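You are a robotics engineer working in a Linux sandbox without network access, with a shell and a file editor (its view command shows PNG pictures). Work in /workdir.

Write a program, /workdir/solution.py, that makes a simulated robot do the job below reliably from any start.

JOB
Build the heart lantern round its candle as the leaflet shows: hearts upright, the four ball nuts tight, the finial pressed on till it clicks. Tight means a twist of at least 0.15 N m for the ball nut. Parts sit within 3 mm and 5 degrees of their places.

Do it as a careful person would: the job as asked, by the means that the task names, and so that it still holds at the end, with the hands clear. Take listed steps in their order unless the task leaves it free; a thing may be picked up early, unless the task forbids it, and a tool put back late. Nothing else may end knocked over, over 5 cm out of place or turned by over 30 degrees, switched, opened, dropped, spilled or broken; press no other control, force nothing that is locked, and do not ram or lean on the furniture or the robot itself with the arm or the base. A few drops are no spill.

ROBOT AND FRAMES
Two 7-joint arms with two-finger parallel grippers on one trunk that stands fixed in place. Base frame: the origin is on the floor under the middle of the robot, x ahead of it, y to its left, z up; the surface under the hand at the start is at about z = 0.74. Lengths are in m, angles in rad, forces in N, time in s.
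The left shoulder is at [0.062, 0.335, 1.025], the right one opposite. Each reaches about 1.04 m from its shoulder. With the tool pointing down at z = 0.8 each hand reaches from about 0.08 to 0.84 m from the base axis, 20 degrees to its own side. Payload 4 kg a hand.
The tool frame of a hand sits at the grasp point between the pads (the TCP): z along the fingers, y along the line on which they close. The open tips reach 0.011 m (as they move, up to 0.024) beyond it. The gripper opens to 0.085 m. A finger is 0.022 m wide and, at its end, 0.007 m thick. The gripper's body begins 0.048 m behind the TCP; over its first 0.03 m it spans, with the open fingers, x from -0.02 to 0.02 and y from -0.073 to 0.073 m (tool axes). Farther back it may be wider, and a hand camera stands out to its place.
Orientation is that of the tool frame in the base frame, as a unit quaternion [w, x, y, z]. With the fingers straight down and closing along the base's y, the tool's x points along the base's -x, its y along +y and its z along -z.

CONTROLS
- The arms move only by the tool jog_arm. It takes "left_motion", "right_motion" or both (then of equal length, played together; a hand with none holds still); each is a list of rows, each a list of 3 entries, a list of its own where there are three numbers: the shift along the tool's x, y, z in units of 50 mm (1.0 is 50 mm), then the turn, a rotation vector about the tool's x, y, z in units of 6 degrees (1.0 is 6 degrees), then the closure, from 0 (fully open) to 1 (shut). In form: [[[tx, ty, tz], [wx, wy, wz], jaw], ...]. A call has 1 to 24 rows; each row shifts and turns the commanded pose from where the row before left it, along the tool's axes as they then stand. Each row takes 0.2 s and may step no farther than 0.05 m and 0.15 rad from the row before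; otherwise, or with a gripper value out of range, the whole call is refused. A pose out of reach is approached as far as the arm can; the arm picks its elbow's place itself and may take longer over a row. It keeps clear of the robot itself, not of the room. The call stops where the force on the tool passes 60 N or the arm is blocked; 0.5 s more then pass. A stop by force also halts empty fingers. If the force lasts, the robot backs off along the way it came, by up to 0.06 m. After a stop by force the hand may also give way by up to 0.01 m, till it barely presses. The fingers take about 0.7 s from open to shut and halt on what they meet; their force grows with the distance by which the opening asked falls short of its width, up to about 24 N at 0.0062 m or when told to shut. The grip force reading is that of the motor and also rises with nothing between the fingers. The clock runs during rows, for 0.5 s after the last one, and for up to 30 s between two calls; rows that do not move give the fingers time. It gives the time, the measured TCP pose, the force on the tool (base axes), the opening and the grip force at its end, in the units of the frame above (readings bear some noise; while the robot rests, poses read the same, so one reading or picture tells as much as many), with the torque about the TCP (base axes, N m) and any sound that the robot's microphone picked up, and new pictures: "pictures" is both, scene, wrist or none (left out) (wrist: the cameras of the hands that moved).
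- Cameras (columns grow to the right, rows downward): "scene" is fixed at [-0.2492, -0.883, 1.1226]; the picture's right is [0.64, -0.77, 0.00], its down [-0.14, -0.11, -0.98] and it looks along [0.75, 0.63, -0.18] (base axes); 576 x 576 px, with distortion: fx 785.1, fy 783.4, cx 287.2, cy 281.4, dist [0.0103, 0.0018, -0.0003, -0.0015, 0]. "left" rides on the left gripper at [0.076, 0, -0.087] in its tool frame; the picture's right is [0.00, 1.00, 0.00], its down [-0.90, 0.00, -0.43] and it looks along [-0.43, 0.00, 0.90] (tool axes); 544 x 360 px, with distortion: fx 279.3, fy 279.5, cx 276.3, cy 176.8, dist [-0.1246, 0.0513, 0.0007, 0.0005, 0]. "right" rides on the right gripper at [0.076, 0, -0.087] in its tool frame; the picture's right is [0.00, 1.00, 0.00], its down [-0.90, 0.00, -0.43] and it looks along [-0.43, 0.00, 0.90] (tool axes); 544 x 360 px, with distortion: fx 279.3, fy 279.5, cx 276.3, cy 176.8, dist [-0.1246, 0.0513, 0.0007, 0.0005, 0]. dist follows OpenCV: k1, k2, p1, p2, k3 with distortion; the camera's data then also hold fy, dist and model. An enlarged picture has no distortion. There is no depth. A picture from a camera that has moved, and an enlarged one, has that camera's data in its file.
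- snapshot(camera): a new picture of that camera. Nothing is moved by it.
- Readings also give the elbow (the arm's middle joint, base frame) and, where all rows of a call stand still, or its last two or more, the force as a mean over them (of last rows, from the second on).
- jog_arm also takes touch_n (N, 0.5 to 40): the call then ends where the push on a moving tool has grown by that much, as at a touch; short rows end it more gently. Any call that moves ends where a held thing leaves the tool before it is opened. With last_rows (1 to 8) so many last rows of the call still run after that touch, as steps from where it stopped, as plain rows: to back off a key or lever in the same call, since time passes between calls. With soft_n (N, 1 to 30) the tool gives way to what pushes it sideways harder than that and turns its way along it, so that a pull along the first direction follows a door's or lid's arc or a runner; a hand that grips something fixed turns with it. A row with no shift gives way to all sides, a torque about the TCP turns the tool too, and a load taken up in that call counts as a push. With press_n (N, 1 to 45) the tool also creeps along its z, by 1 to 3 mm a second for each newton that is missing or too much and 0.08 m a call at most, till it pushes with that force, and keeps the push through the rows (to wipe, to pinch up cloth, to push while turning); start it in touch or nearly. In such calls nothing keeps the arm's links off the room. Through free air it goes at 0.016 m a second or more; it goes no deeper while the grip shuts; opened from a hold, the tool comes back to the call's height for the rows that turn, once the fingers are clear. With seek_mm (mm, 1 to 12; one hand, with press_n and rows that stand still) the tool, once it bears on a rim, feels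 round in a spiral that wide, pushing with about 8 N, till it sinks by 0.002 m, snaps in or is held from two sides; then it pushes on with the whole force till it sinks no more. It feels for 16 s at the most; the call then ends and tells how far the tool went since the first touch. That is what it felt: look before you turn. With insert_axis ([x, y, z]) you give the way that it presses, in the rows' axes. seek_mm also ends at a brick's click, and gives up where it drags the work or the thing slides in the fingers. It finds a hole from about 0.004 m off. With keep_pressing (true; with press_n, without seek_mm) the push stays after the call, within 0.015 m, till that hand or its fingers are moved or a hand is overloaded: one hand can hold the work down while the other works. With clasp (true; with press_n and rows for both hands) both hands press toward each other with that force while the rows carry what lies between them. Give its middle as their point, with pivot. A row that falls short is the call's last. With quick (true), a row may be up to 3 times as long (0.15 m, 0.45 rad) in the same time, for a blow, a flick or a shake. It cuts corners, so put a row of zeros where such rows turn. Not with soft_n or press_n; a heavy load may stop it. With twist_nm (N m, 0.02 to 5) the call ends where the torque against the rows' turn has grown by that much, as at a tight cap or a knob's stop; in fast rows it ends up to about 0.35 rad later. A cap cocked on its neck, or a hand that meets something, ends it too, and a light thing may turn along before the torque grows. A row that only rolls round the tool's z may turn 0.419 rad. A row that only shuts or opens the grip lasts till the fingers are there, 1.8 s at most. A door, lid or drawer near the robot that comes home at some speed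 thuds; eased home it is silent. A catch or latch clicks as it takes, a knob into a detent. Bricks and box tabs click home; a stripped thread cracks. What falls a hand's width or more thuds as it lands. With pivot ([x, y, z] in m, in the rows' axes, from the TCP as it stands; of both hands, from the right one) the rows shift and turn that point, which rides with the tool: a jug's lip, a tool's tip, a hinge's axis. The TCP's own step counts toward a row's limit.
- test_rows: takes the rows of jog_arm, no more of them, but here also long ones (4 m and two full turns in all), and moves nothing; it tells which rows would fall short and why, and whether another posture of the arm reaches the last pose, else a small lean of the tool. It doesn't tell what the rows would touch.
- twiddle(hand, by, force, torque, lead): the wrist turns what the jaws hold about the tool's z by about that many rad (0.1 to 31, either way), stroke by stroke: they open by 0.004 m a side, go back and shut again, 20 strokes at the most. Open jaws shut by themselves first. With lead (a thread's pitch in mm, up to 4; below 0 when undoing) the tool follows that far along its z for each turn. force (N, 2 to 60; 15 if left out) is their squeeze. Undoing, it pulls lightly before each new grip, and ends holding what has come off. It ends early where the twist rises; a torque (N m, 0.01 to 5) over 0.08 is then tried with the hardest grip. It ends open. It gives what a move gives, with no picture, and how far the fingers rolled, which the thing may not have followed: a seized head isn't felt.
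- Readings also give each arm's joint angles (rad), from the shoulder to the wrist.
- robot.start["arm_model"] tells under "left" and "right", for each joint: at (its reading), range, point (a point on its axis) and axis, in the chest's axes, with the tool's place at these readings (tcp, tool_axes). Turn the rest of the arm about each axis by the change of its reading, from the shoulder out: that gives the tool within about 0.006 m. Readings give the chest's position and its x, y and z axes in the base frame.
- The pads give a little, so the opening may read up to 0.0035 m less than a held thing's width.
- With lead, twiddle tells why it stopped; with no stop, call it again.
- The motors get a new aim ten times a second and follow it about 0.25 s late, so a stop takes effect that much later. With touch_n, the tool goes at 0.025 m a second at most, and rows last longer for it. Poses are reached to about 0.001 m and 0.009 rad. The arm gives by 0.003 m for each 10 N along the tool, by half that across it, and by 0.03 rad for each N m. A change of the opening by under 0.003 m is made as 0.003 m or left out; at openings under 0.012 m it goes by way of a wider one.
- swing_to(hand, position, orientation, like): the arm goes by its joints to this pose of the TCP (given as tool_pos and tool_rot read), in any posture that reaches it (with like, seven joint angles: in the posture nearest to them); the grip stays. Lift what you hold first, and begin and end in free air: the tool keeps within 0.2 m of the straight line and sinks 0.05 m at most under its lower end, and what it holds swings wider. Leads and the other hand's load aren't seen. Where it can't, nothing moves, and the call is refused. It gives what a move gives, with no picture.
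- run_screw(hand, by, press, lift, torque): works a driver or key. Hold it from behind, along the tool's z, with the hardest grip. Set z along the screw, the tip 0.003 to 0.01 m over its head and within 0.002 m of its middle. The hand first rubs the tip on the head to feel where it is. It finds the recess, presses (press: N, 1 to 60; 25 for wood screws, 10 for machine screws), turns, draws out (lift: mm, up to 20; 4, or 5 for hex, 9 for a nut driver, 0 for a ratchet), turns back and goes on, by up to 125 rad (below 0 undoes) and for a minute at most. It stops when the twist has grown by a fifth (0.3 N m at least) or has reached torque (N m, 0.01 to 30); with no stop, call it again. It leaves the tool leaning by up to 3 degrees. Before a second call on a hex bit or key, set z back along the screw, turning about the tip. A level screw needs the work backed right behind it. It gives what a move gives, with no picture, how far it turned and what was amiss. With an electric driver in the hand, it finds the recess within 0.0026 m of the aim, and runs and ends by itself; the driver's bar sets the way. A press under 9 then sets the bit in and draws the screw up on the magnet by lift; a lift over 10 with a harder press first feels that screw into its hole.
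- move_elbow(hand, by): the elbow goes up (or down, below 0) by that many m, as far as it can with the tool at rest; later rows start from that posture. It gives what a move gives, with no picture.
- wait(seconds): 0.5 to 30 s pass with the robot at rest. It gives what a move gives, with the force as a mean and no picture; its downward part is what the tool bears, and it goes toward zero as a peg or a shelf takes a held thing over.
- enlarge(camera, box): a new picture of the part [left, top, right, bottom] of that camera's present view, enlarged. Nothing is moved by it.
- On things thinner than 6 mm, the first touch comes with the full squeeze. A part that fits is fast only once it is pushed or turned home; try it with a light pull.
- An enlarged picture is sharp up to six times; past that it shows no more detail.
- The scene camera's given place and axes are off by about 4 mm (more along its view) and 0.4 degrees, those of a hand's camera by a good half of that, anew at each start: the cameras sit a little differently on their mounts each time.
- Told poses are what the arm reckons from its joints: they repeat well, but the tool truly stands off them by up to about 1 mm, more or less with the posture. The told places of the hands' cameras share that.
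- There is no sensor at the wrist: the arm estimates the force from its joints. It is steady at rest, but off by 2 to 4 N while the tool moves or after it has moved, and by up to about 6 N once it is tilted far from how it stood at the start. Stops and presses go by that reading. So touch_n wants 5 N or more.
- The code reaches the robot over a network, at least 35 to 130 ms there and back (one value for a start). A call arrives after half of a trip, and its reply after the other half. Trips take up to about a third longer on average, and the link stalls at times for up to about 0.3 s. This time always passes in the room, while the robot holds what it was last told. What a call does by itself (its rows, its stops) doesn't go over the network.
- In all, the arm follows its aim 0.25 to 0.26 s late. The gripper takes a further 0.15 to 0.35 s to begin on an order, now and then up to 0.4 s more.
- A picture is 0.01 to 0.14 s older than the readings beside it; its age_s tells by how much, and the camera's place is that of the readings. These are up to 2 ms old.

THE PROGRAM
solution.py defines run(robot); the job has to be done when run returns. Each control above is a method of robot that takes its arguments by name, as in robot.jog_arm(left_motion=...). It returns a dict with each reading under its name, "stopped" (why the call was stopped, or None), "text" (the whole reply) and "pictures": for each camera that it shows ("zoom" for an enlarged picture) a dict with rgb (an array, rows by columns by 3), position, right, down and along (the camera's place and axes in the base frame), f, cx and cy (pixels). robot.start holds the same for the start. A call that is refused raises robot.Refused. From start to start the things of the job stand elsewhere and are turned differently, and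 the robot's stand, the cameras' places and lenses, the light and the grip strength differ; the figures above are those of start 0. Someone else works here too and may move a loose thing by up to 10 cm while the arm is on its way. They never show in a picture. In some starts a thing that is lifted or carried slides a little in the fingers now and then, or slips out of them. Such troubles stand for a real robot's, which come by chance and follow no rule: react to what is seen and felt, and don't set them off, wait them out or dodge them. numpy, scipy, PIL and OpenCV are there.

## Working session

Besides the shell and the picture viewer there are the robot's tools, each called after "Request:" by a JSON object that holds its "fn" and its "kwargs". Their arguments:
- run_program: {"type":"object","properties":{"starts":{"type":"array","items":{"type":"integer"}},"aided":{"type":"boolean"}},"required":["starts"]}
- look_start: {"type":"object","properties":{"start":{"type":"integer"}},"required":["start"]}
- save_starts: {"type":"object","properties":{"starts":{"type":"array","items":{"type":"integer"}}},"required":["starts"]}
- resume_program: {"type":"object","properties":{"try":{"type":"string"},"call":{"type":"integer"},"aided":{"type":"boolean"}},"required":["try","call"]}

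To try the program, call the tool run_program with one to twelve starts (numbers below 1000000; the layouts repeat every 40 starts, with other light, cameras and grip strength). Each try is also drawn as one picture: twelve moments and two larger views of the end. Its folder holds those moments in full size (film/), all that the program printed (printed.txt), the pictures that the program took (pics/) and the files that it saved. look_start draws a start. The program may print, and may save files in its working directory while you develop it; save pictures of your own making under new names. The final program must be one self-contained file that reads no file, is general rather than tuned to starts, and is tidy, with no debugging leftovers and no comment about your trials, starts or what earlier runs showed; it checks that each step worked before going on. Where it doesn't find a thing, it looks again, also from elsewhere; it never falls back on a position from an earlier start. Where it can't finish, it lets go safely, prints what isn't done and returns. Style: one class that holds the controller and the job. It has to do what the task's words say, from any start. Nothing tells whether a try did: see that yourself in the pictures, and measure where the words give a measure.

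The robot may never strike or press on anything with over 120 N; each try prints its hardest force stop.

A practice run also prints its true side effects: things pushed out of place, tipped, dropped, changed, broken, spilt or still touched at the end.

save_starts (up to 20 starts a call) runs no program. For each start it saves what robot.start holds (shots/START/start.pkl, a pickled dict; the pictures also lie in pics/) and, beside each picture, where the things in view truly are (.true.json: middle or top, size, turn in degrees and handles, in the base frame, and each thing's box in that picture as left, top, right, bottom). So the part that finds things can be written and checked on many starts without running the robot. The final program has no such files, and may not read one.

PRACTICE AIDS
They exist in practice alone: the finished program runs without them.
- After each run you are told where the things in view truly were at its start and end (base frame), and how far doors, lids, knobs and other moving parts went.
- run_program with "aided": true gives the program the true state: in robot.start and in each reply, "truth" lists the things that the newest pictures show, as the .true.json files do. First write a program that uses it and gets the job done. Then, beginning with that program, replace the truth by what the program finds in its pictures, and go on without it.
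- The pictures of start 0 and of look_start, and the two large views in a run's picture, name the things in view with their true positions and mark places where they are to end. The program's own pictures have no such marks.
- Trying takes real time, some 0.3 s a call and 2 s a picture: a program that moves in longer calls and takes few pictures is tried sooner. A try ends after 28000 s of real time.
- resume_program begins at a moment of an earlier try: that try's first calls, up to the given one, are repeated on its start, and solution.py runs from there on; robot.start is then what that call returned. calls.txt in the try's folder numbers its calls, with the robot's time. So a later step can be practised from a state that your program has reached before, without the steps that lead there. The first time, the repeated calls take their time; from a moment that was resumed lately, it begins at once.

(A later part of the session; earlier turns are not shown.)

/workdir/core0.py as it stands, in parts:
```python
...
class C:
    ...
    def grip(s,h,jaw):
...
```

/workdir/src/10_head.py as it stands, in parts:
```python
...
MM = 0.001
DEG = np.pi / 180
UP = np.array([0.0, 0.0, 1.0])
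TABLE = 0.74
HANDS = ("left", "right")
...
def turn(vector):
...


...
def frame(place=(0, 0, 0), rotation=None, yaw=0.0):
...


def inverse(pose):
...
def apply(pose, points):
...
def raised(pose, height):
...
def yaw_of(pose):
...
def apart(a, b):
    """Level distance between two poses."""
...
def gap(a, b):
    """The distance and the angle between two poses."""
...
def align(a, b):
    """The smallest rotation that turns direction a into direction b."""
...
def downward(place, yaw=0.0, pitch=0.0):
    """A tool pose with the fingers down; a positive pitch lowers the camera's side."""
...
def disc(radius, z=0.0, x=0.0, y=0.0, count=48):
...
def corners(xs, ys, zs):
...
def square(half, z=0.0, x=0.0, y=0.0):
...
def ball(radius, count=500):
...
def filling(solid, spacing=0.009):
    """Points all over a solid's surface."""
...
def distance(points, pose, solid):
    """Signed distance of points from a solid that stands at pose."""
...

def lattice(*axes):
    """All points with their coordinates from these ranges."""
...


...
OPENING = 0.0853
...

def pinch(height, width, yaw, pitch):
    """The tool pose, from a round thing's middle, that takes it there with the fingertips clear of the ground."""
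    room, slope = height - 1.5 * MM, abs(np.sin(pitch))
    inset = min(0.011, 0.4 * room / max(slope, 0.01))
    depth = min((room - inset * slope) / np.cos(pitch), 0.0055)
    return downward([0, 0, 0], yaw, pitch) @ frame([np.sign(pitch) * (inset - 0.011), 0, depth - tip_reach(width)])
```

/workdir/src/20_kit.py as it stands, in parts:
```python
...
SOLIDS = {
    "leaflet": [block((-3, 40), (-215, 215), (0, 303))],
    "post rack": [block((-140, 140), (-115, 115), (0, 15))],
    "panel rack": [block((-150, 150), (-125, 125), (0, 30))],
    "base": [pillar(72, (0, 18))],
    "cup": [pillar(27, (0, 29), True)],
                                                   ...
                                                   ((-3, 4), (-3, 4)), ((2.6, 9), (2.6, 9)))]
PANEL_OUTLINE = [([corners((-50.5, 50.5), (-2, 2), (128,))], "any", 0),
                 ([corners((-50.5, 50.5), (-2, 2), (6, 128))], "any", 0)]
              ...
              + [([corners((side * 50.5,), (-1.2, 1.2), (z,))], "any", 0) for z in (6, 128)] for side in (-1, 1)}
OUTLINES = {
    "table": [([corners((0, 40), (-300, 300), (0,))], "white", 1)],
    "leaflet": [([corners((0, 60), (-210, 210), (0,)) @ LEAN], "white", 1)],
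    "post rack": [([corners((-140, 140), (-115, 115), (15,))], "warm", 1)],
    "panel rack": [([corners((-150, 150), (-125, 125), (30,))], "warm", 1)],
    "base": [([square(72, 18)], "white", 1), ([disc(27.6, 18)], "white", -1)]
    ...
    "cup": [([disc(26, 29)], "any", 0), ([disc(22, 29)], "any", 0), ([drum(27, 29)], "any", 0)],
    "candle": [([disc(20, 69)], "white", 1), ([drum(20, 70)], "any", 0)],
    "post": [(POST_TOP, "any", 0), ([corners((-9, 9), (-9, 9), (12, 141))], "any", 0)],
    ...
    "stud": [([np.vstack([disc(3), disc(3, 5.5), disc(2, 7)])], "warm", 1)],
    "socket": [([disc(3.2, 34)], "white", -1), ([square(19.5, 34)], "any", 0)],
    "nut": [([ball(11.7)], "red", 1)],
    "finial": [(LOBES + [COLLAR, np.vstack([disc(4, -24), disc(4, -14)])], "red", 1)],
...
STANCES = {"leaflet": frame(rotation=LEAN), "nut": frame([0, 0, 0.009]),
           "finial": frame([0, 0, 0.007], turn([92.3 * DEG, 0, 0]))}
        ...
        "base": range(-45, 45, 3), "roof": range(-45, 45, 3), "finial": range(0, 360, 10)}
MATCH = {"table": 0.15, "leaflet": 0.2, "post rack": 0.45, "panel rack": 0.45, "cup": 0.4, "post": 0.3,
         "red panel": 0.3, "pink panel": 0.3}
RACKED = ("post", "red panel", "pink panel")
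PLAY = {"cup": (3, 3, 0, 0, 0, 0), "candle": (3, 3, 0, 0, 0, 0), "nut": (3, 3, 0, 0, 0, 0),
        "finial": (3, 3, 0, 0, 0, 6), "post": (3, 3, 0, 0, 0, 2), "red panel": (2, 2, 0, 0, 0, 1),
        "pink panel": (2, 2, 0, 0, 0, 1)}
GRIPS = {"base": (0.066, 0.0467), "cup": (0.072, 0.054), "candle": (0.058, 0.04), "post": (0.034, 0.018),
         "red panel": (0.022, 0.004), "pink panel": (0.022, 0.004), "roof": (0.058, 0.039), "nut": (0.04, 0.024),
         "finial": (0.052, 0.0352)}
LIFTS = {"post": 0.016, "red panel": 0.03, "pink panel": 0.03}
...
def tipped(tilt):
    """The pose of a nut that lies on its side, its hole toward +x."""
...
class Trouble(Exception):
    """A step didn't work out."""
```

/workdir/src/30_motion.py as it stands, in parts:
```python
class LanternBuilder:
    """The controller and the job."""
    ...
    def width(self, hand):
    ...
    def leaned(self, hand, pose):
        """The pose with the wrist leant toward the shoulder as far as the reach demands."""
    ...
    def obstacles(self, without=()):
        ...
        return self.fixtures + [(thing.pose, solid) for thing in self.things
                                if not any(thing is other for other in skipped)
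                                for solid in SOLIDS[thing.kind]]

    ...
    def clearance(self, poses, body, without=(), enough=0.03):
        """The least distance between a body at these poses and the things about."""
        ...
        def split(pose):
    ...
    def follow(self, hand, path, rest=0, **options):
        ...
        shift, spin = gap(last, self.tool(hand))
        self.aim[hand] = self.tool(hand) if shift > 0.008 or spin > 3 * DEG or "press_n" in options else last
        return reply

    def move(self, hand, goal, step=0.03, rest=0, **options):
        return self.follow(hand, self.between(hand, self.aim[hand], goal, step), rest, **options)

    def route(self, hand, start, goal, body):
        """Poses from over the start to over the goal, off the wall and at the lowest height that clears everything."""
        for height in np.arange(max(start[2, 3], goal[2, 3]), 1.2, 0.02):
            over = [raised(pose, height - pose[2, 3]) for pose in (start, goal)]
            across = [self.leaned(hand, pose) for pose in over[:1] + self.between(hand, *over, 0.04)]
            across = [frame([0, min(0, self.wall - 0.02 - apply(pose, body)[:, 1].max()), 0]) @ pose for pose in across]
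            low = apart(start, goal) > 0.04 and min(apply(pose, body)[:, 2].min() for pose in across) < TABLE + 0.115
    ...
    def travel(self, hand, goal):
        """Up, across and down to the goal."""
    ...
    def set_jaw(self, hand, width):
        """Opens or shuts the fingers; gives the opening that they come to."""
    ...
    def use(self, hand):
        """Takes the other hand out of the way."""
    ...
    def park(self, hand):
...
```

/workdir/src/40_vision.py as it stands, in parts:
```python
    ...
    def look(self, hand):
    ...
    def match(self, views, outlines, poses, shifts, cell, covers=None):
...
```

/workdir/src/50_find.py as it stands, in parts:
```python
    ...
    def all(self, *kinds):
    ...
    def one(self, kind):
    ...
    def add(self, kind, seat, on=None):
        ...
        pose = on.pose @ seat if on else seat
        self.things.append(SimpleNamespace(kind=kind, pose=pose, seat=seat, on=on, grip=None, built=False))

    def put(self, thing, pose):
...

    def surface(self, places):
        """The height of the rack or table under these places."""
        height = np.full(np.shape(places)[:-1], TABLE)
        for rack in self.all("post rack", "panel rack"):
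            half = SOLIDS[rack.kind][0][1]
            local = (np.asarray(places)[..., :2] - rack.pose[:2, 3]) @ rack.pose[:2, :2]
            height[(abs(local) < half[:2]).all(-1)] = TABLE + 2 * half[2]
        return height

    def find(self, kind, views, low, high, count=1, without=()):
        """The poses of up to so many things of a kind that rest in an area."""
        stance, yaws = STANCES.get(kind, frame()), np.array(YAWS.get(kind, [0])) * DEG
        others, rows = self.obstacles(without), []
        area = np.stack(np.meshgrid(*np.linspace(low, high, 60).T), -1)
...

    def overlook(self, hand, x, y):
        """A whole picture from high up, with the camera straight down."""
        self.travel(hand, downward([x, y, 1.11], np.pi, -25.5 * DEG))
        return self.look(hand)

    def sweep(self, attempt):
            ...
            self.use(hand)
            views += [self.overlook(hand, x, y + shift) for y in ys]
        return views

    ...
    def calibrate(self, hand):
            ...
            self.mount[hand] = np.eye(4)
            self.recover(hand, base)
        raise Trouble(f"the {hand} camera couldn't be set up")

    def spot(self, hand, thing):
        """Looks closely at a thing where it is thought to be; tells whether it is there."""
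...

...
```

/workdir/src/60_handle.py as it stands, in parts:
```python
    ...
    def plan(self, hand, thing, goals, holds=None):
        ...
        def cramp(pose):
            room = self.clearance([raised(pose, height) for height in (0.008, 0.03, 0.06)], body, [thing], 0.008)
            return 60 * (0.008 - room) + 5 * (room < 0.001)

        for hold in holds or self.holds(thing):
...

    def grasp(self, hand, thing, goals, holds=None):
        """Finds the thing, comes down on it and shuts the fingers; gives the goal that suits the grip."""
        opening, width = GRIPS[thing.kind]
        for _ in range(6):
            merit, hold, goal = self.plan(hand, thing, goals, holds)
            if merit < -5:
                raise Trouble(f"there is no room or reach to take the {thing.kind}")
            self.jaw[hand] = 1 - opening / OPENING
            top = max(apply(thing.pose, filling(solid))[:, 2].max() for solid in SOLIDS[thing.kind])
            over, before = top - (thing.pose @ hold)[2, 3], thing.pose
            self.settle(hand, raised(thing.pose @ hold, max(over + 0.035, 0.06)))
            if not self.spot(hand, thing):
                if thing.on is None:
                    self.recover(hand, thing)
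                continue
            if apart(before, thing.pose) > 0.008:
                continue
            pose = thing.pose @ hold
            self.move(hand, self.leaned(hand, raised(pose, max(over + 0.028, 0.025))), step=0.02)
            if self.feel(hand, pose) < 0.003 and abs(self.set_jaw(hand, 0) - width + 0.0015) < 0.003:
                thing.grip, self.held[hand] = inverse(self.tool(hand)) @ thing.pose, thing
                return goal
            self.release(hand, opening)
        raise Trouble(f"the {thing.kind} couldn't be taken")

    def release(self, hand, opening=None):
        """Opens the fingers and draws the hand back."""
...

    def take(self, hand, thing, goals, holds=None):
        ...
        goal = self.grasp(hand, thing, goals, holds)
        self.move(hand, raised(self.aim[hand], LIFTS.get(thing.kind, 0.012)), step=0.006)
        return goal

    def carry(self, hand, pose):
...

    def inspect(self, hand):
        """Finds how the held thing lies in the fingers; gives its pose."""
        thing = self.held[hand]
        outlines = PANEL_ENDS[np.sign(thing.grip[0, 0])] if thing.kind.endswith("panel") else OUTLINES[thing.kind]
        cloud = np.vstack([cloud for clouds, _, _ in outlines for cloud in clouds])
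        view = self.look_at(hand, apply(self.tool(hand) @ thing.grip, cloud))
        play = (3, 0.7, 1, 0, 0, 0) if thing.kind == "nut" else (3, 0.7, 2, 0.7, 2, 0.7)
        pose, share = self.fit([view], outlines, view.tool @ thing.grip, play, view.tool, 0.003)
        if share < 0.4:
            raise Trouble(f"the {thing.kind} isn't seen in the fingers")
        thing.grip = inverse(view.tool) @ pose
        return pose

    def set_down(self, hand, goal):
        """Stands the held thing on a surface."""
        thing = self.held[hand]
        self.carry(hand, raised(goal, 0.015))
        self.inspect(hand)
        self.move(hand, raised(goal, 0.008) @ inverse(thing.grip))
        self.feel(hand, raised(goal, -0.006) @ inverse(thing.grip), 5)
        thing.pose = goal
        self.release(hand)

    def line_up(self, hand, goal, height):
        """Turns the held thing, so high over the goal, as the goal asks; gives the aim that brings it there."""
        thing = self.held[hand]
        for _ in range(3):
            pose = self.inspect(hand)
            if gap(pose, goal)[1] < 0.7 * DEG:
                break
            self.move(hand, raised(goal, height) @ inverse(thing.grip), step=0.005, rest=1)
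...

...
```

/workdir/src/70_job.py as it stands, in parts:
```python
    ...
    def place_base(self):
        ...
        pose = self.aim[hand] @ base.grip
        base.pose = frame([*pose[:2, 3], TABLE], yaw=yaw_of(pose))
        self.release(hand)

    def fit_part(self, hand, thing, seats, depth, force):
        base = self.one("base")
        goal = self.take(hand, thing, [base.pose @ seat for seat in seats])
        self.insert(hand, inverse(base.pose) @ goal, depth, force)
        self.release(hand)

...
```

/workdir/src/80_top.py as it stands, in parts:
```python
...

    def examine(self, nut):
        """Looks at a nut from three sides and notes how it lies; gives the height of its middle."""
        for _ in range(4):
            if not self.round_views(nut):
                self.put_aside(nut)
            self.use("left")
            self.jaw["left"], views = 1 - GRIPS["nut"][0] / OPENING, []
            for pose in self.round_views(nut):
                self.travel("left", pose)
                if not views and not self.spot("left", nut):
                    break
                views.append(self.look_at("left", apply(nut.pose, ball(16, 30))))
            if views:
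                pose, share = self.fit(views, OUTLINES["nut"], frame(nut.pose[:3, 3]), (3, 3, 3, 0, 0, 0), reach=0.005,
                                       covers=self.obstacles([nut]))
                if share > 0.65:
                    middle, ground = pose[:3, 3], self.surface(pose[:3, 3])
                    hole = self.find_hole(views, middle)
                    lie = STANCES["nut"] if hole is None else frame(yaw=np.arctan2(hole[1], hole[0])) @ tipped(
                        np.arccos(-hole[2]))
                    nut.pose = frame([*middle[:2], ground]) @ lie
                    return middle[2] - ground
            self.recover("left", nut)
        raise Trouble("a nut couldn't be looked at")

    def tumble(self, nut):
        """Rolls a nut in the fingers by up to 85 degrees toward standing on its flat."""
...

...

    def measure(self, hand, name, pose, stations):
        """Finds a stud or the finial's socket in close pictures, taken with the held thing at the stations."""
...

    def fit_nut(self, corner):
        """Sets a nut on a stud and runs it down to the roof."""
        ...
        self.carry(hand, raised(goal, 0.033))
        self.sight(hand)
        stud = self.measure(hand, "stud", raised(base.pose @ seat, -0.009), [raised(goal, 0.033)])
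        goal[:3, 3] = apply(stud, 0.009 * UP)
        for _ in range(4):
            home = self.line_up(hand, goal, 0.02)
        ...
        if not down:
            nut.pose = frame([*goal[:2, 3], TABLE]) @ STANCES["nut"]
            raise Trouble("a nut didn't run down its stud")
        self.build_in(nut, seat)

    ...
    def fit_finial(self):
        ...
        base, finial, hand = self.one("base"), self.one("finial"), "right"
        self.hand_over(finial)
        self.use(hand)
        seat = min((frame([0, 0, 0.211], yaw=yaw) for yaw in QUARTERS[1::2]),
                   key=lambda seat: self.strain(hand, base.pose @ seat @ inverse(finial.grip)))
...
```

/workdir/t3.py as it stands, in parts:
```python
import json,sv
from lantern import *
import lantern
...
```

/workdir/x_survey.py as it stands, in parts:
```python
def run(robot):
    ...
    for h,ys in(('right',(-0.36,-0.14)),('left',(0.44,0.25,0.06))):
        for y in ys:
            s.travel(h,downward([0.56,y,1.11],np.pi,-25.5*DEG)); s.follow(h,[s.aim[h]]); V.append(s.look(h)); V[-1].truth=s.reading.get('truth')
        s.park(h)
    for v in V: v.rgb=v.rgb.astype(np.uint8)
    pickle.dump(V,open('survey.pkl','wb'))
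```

View /workdir/v/a.png

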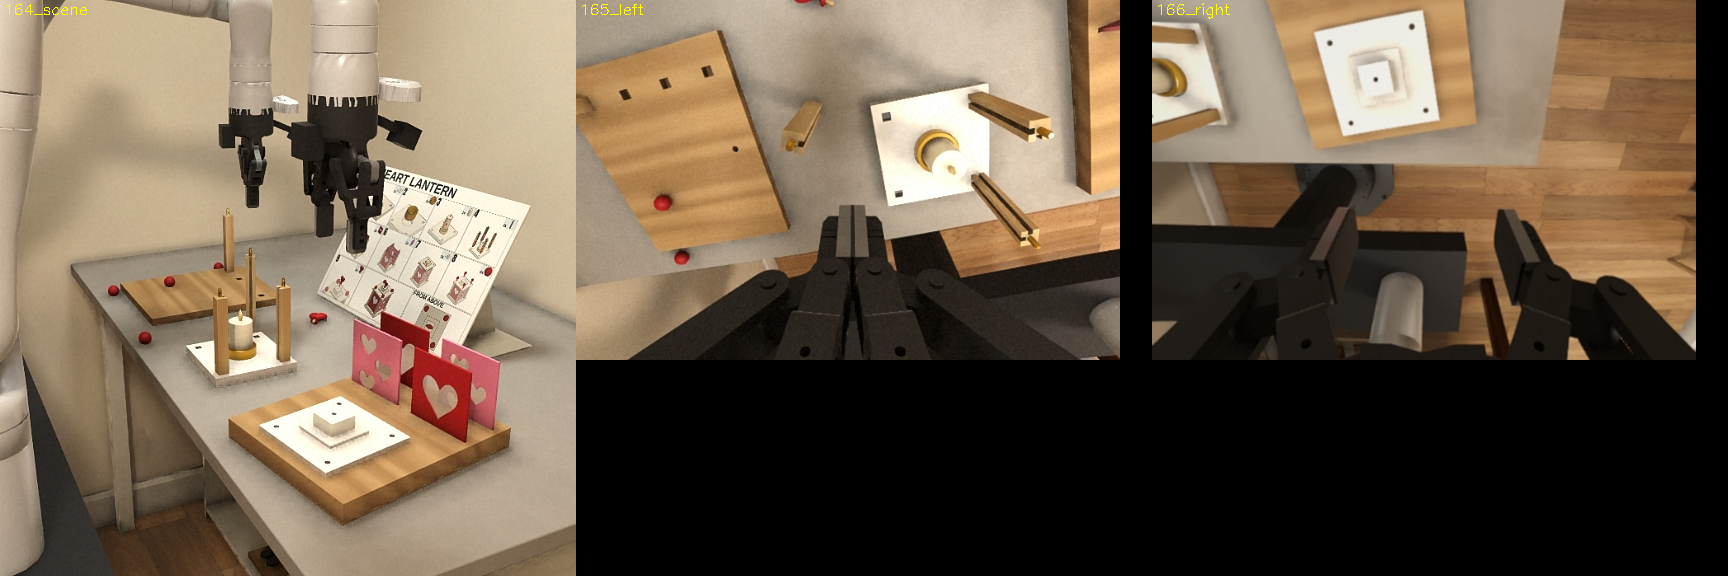

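```bash
cd /workdir && python3 - <<'E'
import re
def sub(f,a,b,n=1):
    s=open(f).read(); assert s.count(a)>=1,(f,a); 
    if n==1: assert s.count(a)==1,(f,a,s.count(a))
    open(f,'w').write(s.replace(a,b))
def between(f,a,b,new):
    s=open(f).read(); i=s.index(a); j=s.index(b,i) if b else len(s); open(f,'w').write(s[:i]+new+s[j:])

K='src/20_kit.py'
between(K,'PANEL_OUTLINE =','OUTLINES = {','''PANEL_OUTLINE = ([([corners((-50.5, 50.5), (-2, 2), zs)], "red", 0) for zs in ((128,), (6, 128))]
                 + [([corners((x,), (-1.2, 1.2), (128,))], "red", 0) for x in (-50.5, 50.5)])
PANEL_ENDS = {side: [([corners((side * 50.5,), (-2, 2), (6, 128))], "any", 0),
                     ([corners((side * 50.5, side * 10), (-2, 2), (128,))], "any", 0)]
              + [([corners((side * 50.5,), (-1.2, 1.2), (z,))], "any", 0) for z in (6, 128)] for side in (-1, 1)}
''')
sub(K,'"candle": [([disc(20, 69)], "white", 1)','"candle": [([disc(20, 69)], "any", 0)')
sub(K,'''    "socket": [([disc(3.2, 34)], "white", -1), ([square(19.5, 34)], "any", 0)],\n''','')

M='src/30_motion.py'
sub(M,'''        self.aim[hand] = self.tool(hand) if shift > 0.008 or spin > 3 * DEG or "press_n" in options else last
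        return reply
''','''        self.aim[hand] = self.tool(hand) if shift > 0.008 or spin > 3 * DEG or "press_n" in options else last
        self.check_hold(hand, reply)
        return reply

    def check_hold(self, hand, reply):
        """Notices when the held thing has slipped from the fingers."""
        thing = self.held[hand]
        gone = self.width(hand) < MM or "left the tool" in (reply["stopped"] or "")
        if thing and gone and self.jaw[hand] == 1 and not thing.built:
            thing.pose, thing.lost, self.held[hand] = self.aim[hand] @ thing.grip, True, None
            raise Trouble(f"the {thing.kind} slipped from the fingers")
''')
sub(M,'''                                if not any(thing is other for other in skipped)
''','''                                if not thing.lost and not any(thing is other for other in skipped)
''')

F='src/50_find.py'
sub(F,'grip=None, built=False))','grip=None,\n                                           built=False, lost=False))')
between(F,'    def surface(','    def find(','''    def surface(self, places):
        """The height of the table, a rack, or the lantern's base or roof under these places."""
        height = np.full(np.shape(places)[:-1], TABLE)
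        for thing in self.all("post rack", "panel rack", "base", "roof"):
            if thing.kind.endswith("rack") or thing.built and not thing.lost:
                half = SOLIDS[thing.kind][0][1]
                local = (np.asarray(places)[..., :2] - thing.pose[:2, 3]) @ thing.pose[:2, :2]
                height[(abs(local) < half[:2]).all(-1)] = thing.pose[2, 3] + 2 * half[2]
        return height

''')
between(F,'    def spot(',None,'''    def locate(self, views, kind, pose, yaws, shifts, cell, covers=None):
        """Which of a pose's turns and shifts matches the pictures best: (score, pose)."""
        poses = [frame(pose[:3, 3], turn(yaw * DEG * UP) @ pose[:3, :3]) for yaw in yaws]
        scores = self.match(views, OUTLINES[kind], poses, shifts, cell, covers)
        k, j = np.unravel_index(scores.argmax(), scores.shape)
        return scores[k, j], frame(shifts[j]) @ poses[k]

    def spot(self, hand, thing, radius=0.012):
        """Looks closely at a thing where it is thought to be, and notes where it is."""
        outlines, play = OUTLINES[thing.kind], PLAY.get(thing.kind, (3, 3, 0, 0, 0, 2))
        top, held = np.vstack(outlines[0][0]), self.held[hand]
        view = self.look_at(hand, apply(thing.pose, top), radius + 0.005)
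        covers = self.obstacles([thing])
        if held:
            covers += [(view.tool @ held.grip, solid) for solid in SOLIDS[held.kind]]
        cell = np.clip(np.ptp(top, axis=0).max() / 44, 0.5 * MM, 1.2 * MM)
        score, pose = self.locate([view], thing.kind, thing.pose, np.unique(np.arange(-3, 4) * play[5]),
                                  lattice(*[span(radius, cell)] * 2, [0]), cell, covers)
        pose, share = self.fit([view], outlines, pose, play, reach=2.5 * cell, covers=covers)
        if min(score, share) < 0.45:
            thing.lost = True
            raise Trouble(f"the {thing.kind} isn't where it was")
        if thing.on:
            change = pose @ inverse(thing.pose) if thing.kind == "roof" else frame((pose - thing.pose)[:3, 3])
            self.put(thing.on, change @ thing.on.pose)
        self.put(thing, pose)

    def landmark(self):
        """The part by which the lantern is found: its base or, once that is on, its roof."""
        return self.one("roof" if self.one("roof").built else "base")

    def guesses(self, hand, thing):
        """Poses at which a lost thing may be: first round about, then all over the table."""
        place, views = thing.pose[:2, 3], []
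        tall = thing.kind in TALL
        area = corners((-120, 120), (-120, 120), (0, 160 * tall)) + [*place, TABLE]
        for dx, dy in ((-0.05, -0.12), (-0.15, 0), (-0.05, 0.12)):
            self.hover(hand, np.clip(place[0] + dx, 0.42, 0.6), np.clip(place[1] + dy, -0.45, 0.44))
            views.append(self.look_at(hand, area))
        if tall:
            places = lattice(*[span(0.12, 0.003)] * 2, [0]) + [*place, 0]
            places[:, 2] = self.surface(places)
            places = np.unique(np.vstack([places, np.minimum(places, [9, 9, TABLE + 0.003])]), axis=0)
            for pose, solid in self.obstacles():
                places = places[distance(places + 0.05 * UP, pose, solid) > 0.002]
            upright = frame([*place, TABLE], yaw=yaw_of(thing.pose))
            yield self.locate(views, thing.kind, upright, TALL[thing.kind], places - upright[:3, 3], 0.003)[1]
        yield from self.find(thing.kind, views, place - 0.14, place + 0.14)
        for attempt in range(3):
            yield from self.find(thing.kind, self.sweep(attempt), (self.front, -0.55), (0.9, 0.65))

    def confirm(self, hand, kind, pose):
        """Looks closely from two sides at where a thing may stand; gives its pose, or None."""
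        cloud, views = apply(pose, np.vstack([filling(solid) for solid in SOLIDS[kind]])), []
        self.use(hand)
        for dy in (-0.06, 0.06):
            self.travel(hand, downward([pose[0, 3] - 0.04, min(pose[1, 3] + dy, 0.46),
                                        max(cloud[:, 2].max() + 0.11, 0.96)], np.pi))
            views.append(self.look_at(hand, cloud, 0.012))
        play, covers = np.array(PLAY.get(kind, (3, 3, 0, 0, 0, 2))), self.obstacles()
        yaws = np.add.outer(np.arange(-3, 4) * play[5], (0, 90, 180, 270) if kind == "post" else 0)
        score, pose = self.locate(views, kind, pose, np.unique(yaws),
                                  lattice(*[span(0.007, MM)] * 2, span(0.012, 2 * MM)), MM, covers)
        pose, share = self.fit(views, OUTLINES[kind], pose, play + (0, 0, 3, 0, 0, 0), reach=0.003, covers=covers)
        return pose if min(score, share) > 0.5 else None

    def recover(self, thing):
        """Finds a thing again that isn't where it was."""
        thing.lost = False
        thing = self.landmark() if thing.built else thing
        hand = min(HANDS, key=lambda hand: abs(self.shoulder[hand][1] - thing.pose[1, 3]) + bool(self.held[hand]))
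        thing.lost = True
        self.use(hand)
        for guess in self.guesses(hand, thing):
            pose = self.confirm(hand, thing.kind, guess)
            if pose is not None:
                if thing.built and thing.on:
                    self.put(thing.on, pose @ inverse(thing.seat))
                else:
                    thing.on = None
                    self.put(thing, pose)
                thing.lost = False
                return
        raise Trouble(f"the {thing.kind} wasn't found again")
''')
sub(F,'''    def overlook(self, hand, x, y):
        """A whole picture from high up, with the camera straight down."""
        self.travel(hand, downward([x, y, 1.11], np.pi, -25.5 * DEG))
        return self.look(hand)
''','''    def hover(self, hand, x, y):
        """Goes high over the table, with the camera straight down."""
        self.travel(hand, downward([x, y, 1.11], np.pi, -25.5 * DEG))
''')
sub(F,'''            views += [self.overlook(hand, x, y + shift) for y in ys]
''','''            for y in ys:
                self.hover(hand, x, y + shift)
                views.append(self.look(hand))
''')
sub(F,'''            self.recover(hand, base)
''','''            self.recover(base)
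            self.use(hand)
''')
sub(F,'count=1, without=()):','count=1):')
sub(F,'self.obstacles(without), []','self.obstacles(), []')

H='src/10_head.py'
sub(H,'def lattice(*axes):','''def span(reach, step):
    """Steps from -reach to reach."""
    return np.arange(-round(reach / step), round(reach / step) + 1) * step


def lattice(*axes):''')
sub(H,'\n\n\n\ndef pinch','\n\n\ndef pinch')
V='src/40_vision.py'
s=open(V).read(); s=re.sub(r'\bspan\b','extent',s); open(V,'w').write(s)
s=open(M).read(); s=re.sub(r'\bspan\b','length',s); open(M,'w').write(s)
sub(K,'RACKED = ("post", "red panel", "pink panel")\n','''TALL = {"candle": (0,), "post": range(-40, 41, 10), "red panel": range(-60, 61, 3), "pink panel": range(-60, 61, 3)}
''')
sub(K,'''MATCH = {"table": 0.15, "leaflet": 0.2, "post rack": 0.45, "panel rack": 0.45, "cup": 0.4, "post": 0.3,
         "red panel": 0.3, "pink panel": 0.3}''','''MATCH = {"table": 0.15, "leaflet": 0.2, "post rack": 0.45, "panel rack": 0.45, "cup": 0.4}''')

G='src/60_handle.py'
sub(G,'''            return 60 * (0.008 - room) + 5 * (room < 0.001)
''','''            touching = room < MM or self.clearance([raised(pose, MM)], body, [thing], 0.003) < 0.002
            return 60 * (0.008 - room) + 5 * touching
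''')
between(G,'    def grasp(','    def release(','''    def grasp(self, hand, thing, goals, holds=None):
        """Finds the thing, comes down on it and shuts the fingers; gives the goal that suits the grip."""
        (opening, width), holds = GRIPS[thing.kind], holds or self.holds(thing)
        for _ in range(4):
            merit, hold, goal = self.plan(hand, thing, goals, holds)
            if merit < -5:
                raise Trouble(f"there is no room or reach to take the {thing.kind}")
            self.jaw[hand] = 1 - opening / OPENING
            top = max(apply(thing.pose, filling(solid))[:, 2].max() for solid in SOLIDS[thing.kind])
            over, before = top - (thing.pose @ hold)[2, 3], thing.pose
            self.settle(hand, raised(thing.pose @ hold, max(over + 0.035, 0.06)))
            self.spot(hand, thing)
            if apart(before, thing.pose) > 0.005:
                continue
            pose = thing.pose @ hold
            self.move(hand, self.leaned(hand, raised(pose, max(over + 0.028, 0.025))), step=0.02)
            if self.feel(hand, pose) < 0.003 and abs(self.set_jaw(hand, 0) - width + 0.0015) < 0.003:
                thing.grip, self.held[hand] = inverse(self.tool(hand)) @ thing.pose, thing
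                return goal
            self.release(hand, opening)
            holds = [other for other in holds if gap(other, hold)[1] > 20 * DEG] or holds
        raise Trouble(f"the {thing.kind} couldn't be taken")

''')
sub(G,'''        self.move(hand, raised(self.aim[hand], LIFTS.get(thing.kind, 0.012)), step=0.006)
        return goal
''','''        thing.on = None
        self.move(hand, raised(self.aim[hand], LIFTS.get(thing.kind, 0.012)), step=0.006)
        if thing.kind.endswith("panel"):
            normal = thing.grip[:3, 1]
            thing.grip = frame(rotation=align(normal, [0, np.sign(normal[1]), 0])) @ thing.grip
        return goal
''')
between(G,'    def inspect(','    def line_up(','''    def inspect(self, hand):
        """Finds how the held thing lies in the fingers, in which it may have slid or swung; gives its pose."""
        thing = self.held[hand]
        outlines = PANEL_ENDS[np.sign(thing.grip[0, 0])] if thing.kind.endswith("panel") else OUTLINES[thing.kind]
        cloud = np.vstack([cloud for clouds, _, _ in outlines for cloud in clouds])
        view = self.look_at(hand, apply(self.tool(hand) @ thing.grip, cloud), 0.01)
        cell, small = 0.6 * MM, thing.kind == "nut"
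        swings = span(0 if small else 9 * DEG, 1.5 * DEG)
        poses = [view.tool @ frame(rotation=turn([0, swing, 0])) @ thing.grip for swing in swings]
        aside, down = lattice(span(0.002, cell), np.arange(-0.003, 0.006 if small else 0.016, cell)).T
        shifts = np.outer(aside, view.tool[:3, 0]) - np.outer(down, UP)
        scores = (self.match([view], outlines, poses, shifts, cell, ())
                  - np.outer(abs(swings), 0.7 + 400 * abs(down)) - 15 * abs(aside) - 3 * abs(down))
        k, j = np.unravel_index(scores.argmax(), scores.shape)
        play = (3, 0.7, 1, 0, 0, 0) if small else (3, 0.7, 2, 0.7, 2, 0.7)
        pose, share = self.fit([view], outlines, frame(shifts[j]) @ poses[k], play, view.tool, 0.002)
        if share < 0.4:
            raise Trouble(f"the {thing.kind} isn't seen in the fingers")
        thing.grip = inverse(view.tool) @ pose
        return pose

    def set_down(self, hand, goal):
        """Stands the held thing on a surface."""
        thing = self.held[hand]
        self.carry(hand, raised(goal, 0.02))
        self.feel(hand, raised(goal, -0.006) @ inverse(thing.grip), 5)
        thing.pose = goal
        self.release(hand)

''')
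sub(G,'self.sight(hand)','self.spot(hand, self.landmark())')

J='src/70_job.py'
sub(J,'''        base.pose = frame([*pose[:2, 3], TABLE], yaw=yaw_of(pose))
        self.release(hand)
''','''        base.pose = frame([*pose[:2, 3], TABLE], yaw=yaw_of(pose))
        self.release(hand)
        self.spot(hand, base)
        if apart(base.pose, self.site) > 0.01 or abs(yaw_of(base.pose)) > 6 * DEG:
            raise Trouble("the base didn't slide to its site")
        base.built = True
''')
sub(J,'''        goal = self.take(hand, thing, [base.pose @ seat for seat in seats])
        self.insert(hand, inverse(base.pose) @ goal, depth, force)
''','''        if self.held[hand] is not thing:
            thing.seat = inverse(base.pose) @ self.take(hand, thing, [base.pose @ seat for seat in seats])
        self.insert(hand, thing.seat, depth, force)
''')
T='src/80_top.py'
sub(T,'self.sight(hand)','self.spot(hand, self.landmark())')
between(T,'    def examine(','    def tumble(','''    def examine(self, nut):
        """Looks at a nut from three sides and notes how it lies; gives the height of its middle."""
        if not self.round_views(nut):
            self.put_aside(nut)
        self.use("left")
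        self.jaw["left"], views = 1 - GRIPS["nut"][0] / OPENING, []
        for pose in self.round_views(nut):
            self.travel("left", pose)
            if not views:
                self.spot("left", nut, 0.02)
            views.append(self.look_at("left", apply(nut.pose, ball(16, 30))))
        pose, share = self.fit(views, OUTLINES["nut"], frame(nut.pose[:3, 3]), (3, 3, 3, 0, 0, 0), reach=0.005,
                               covers=self.obstacles([nut]))
        if share < 0.65:
            nut.lost = True
            raise Trouble("a nut isn't where it was")
        middle, ground = pose[:3, 3], self.surface(pose[:3, 3])
        hole = self.find_hole(views, middle)
        lie = STANCES["nut"] if hole is None else frame(yaw=np.arctan2(hole[1], hole[0])) @ tipped(np.arccos(-hole[2]))
        nut.pose = frame([*middle[:2], ground]) @ lie
        return middle[2] - ground

''')
between(T,'    def measure(','    def fit_nut(','''    def find_stud(self, hand, seat):
        """Where the nut's middle has to go, from a close picture of its stud."""
        pose = raised(self.one("base").pose @ seat, -0.009)
        view = self.look_at(hand, apply(pose, OUTLINES["stud"][0][0][0]))
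        pose, share = self.fit([view], OUTLINES["stud"], pose, (2, 2, 0, 0, 0, 0), reach=0.003)
        if share < 0.45:
            raise Trouble("a stud isn't where it should be")
        return apply(pose, 0.009 * UP)

''')
sub(T,'''        stud = self.measure(hand, "stud", raised(base.pose @ seat, -0.009), [raised(goal, 0.033)])
        goal[:3, 3] = apply(stud, 0.009 * UP)
''','''        goal[:3, 3] = self.find_stud(hand, seat)
''')
sub(T,'''            nut.pose = frame([*goal[:2, 3], TABLE]) @ STANCES["nut"]
''','''            nut.pose, nut.lost = goal, True
''')
sub(T,'''        self.hand_over(finial)
        self.use(hand)
''','''        if self.held[hand] is not finial:
            self.hand_over(finial)
        self.use(hand)
''')
open('src/90_run.py','a').write('''
    def regroup(self):
        """After trouble: lets go of what is built in, puts small things back and finds what was lost."""
        for hand, thing in self.held.items():
            if thing and (thing.built or thing.kind == "base"):
                self.release(hand)
            elif thing and thing.kind in ("cup", "candle", "nut") or thing and (hand, thing.kind) == ("left", "finial"):
                self.set_down(hand, thing.pose)
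        for thing in self.things:
            if thing.lost:
                self.recover(thing)

    def attempt(self, step, arguments):
        """Does a step, afresh after each trouble; gives the last trouble if it can't be done."""
        for count in range(6):
            try:
                if count:
                    self.regroup()
                return step(*arguments)
            except (Trouble, self.robot.Refused) as error:
                trouble = error
        return trouble

    def withdraw(self):
        """Puts down what the hands still hold and takes them clear."""
        for hand, thing in self.held.items():
            if thing and not thing.built:
                self.set_down(hand, thing.pose)
            elif thing:
                self.release(hand)
        for hand in HANDS:
            self.park(hand)

    def build(self):
        steps = self.steps()
        while steps:
            _, step, *arguments = steps[0]
            if trouble := self.attempt(step, arguments):
                print(f"Stopped because {trouble}. Not done: {', '.join(name for name, *_ in steps)}.")
                break
            steps.pop(0)
        else:
            print("The lantern is built.")
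        self.attempt(self.withdraw, ())


def run(robot):
    LanternBuilder(robot).build()
''')
E
python3 build.py && sed -i 's/^from lantern import \*/from lantern import */' t3.py && cat > t12.py <<'E'
from t4 import *
import lantern_old as O, time, sys
def kind_of(o):
    for k,v in {**O.OUTLINES,'end+':O.PANEL_ENDS[1],'end-':O.PANEL_ENDS[-1]}.items():
        if len(v)==len(o) and all(len(a[0])==len(b[0]) and a[0][0].shape==b[0][0].shape and np.allclose(a[0][0],b[0][0]) for a,b in zip(v,o)): return k
def cases(who,runs=[f'025_start{k}' for k in (0,2,3,4,5,6,7,8,9,10)]):
    for run in runs:
        F=fits(run)
        for f in sorted(glob.glob(f'runs/{run}/fit*_{who}.jpg')):
            n=int(f.split('/')[-1][3:6]); d=F[n]; yield run,n,kind_of(d['outlines']),d
class Off(LanternBuilder):
    def __init__(s,v,covers): s.v=v; s.cov=list(covers); s.held={'left':None,'right':None}; s.things=[]
    def look_at(s,*a): return s.v
    def obstacles(s,*a): return list(s.cov)
    def tool(s,h): return s.v.tool
    def locate(s,*a): s.sc=LanternBuilder.locate(s,*a); return s.sc
    def fit(s,*a,**k): s.q=LanternBuilder.fit(s,*a,**k); return s.q
if __name__=='__main__':
  rng=np.random.default_rng(0); seen={}
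  for who in ('spot','sight'):
   for run,n,kind,d in cases(who):
    if kind is None: continue
    v=fviews(d)[0]; T=d['out'][0]; s=Off(v,d['covers'])
    t=SimpleNamespace(kind=kind,pose=frame([*rng.uniform(-.004,.004,2),0])@T,on=None,lost=False)
    t0=time.time()
    try: s.spot(v.hand,t)
    except Trouble: pass
    e=apply(inverse(T),s.q[0][:3,3])*1e3
    seen.setdefault(who+' '+kind,[]).append((s.sc[0],np.linalg.norm(e),'%s/%d:%.2f q%.2f e%.1f,%.1f %.1fs'%(run[9:],n,s.sc[0],s.q[1],e[0],e[1],time.time()-t0)))
  for k,v in seen.items(): print(k,len(v),' | '.join(x[2] for x in sorted(v)[:6]), '\n   BIG:',[x[2] for x in v if x[1]>.6][:8])
E
time python3 t12.py
```

```text
spot finial 6 9/7:0.89 q0.86 e-0.0,-0.0 0.1s | 0/5:0.90 q0.86 e-0.0,-0.0 0.1s | 10/5:0.90 q0.87 e-0.0,-0.0 0.1s | 7/5:0.91 q0.88 e-0.0,0.0 0.1s | 8/5:0.92 q0.86 e-0.0,-0.0 0.1s | 5/5:0.96 q0.97 e-0.0,-0.0 0.1s 
   BIG: []
spot nut 15 10/8:0.03 q0.00 e-5.2,8.1 0.0s | 8/8:0.03 q0.00 e0.1,0.1 0.0s | 3/7:0.06 q0.00 e0.4,1.6 0.0s | 8/9:0.89 q1.00 e0.0,-0.0 0.0s | 8/11:0.89 q1.00 e0.0,-0.0 0.0s | 8/12:0.90 q1.00 e0.0,0.0 0.0s 
   BIG: ['3/7:0.06 q0.00 e0.4,1.6 0.0s', '10/8:0.03 q0.00 e-5.2,8.1 0.0s']
spot base 11 9/10:0.10 q0.05 e-3.5,-7.0 0.3s | 3/10:0.96 q1.00 e-0.0,-0.0 0.3s | 5/7:0.96 q1.00 e-0.0,-0.0 0.3s | 9/11:0.96 q0.96 e-0.0,0.0 0.3s | 10/11:0.96 q1.00 e0.0,-0.0 0.3s | 9/9:0.97 q0.99 e-0.0,-0.0 0.3s 
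   BIG: ['9/10:0.10 q0.05 e-3.5,-7.0 0.3s']
spot cup 9 5/8:0.86 q0.90 e-0.0,-0.0 0.1s | 2/8:0.86 q0.92 e-0.0,0.0 0.1s | 0/10:0.87 q0.96 e-0.0,-0.0 0.1s | 3/11:0.89 q0.95 e-0.0,0.0 0.1s | 4/10:0.89 q0.93 e-0.0,0.0 0.1s | 9/12:0.90 q0.92 e-0.0,0.0 0.1s 
   BIG: []
spot candle 21 0/13:0.81 q0.89 e-7.9,2.1 0.1s | 5/11:0.82 q0.89 e-7.3,0.1 0.1s | 5/12:0.82 q0.91 e-8.8,0.3 0.1s | 0/16:0.82 q0.90 e-7.6,2.0 0.1s | 5/14:0.82 q0.90 e-8.8,0.2 0.1s | 0/14:0.82 q0.90 e-7.6,2.0 0.1s 
   BIG: ['0/13:0.81 q0.89 e-7.9,2.1 0.1s', '0/14:0.82 q0.90 e-7.6,2.0 0.1s', '0/15:0.83 q0.89 e-7.7,2.1 0.1s', '0/16:0.82 q0.90 e-7.6,2.0 0.1s', '0/17:0.85 q0.89 e-7.8,2.1 0.1s', '0/18:0.85 q0.90 e-7.7,2.1 0.1s', '5/11:0.82 q0.89 e-7.3,0.1 0.1s', '5/12:0.82 q0.91 e-8.8,0.3 0.1s']
spot post 27 4/20:0.67 q0.85 e-0.0,-0.0 0.2s | 7/17:0.67 q0.92 e0.0,-0.0 0.2s | 9/26:0.69 q0.85 e0.0,-0.0 0.2s | 4/23:0.69 q0.87 e0.0,0.0 0.1s | 3/24:0.71 q0.90 e-0.0,-0.0 0.2s | 3/21:0.72 q0.91 e0.0,-0.0 0.2s 
   BIG: []
spot red panel 18 4/29:0.72 q1.00 e0.0,0.2 0.2s | 3/34:0.73 q0.85 e0.1,0.0 0.2s | 10/31:0.74 q1.00 e-0.0,0.1 0.2s | 10/34:0.76 q0.93 e0.1,0.0 0.2s | 4/38:0.77 q0.83 e-0.1,0.1 0.2s | 7/30:0.79 q1.00 e0.1,0.0 0.2s 
   BIG: []
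spot roof 4 2/41:0.96 q1.00 e-0.0,-0.0 0.2s | 3/43:0.96 q1.00 e-0.0,-0.0 0.2s | 7/39:0.97 q1.00 e-0.0,0.0 0.2s | 4/41:0.97 q1.00 e0.0,-0.0 0.2s 
   BIG: []
sight base 64 7/18:0.87 q0.99 e0.0,-0.0 0.2s | 7/28:0.88 q1.00 e0.0,-0.0 0.2s | 10/35:0.88 q1.00 e0.0,0.0 0.2s | 4/24:0.88 q1.00 e-0.0,0.0 0.2s | 10/29:0.89 q1.00 e-0.0,-0.0 0.2s | 3/25:0.89 q0.99 e0.0,0.0 0.2s 
   BIG: ['3/44:0.91 q0.98 e0.0,2.0 0.2s']
real	0m31.696s
user	0m31.040s
sys	0m0.756s
```

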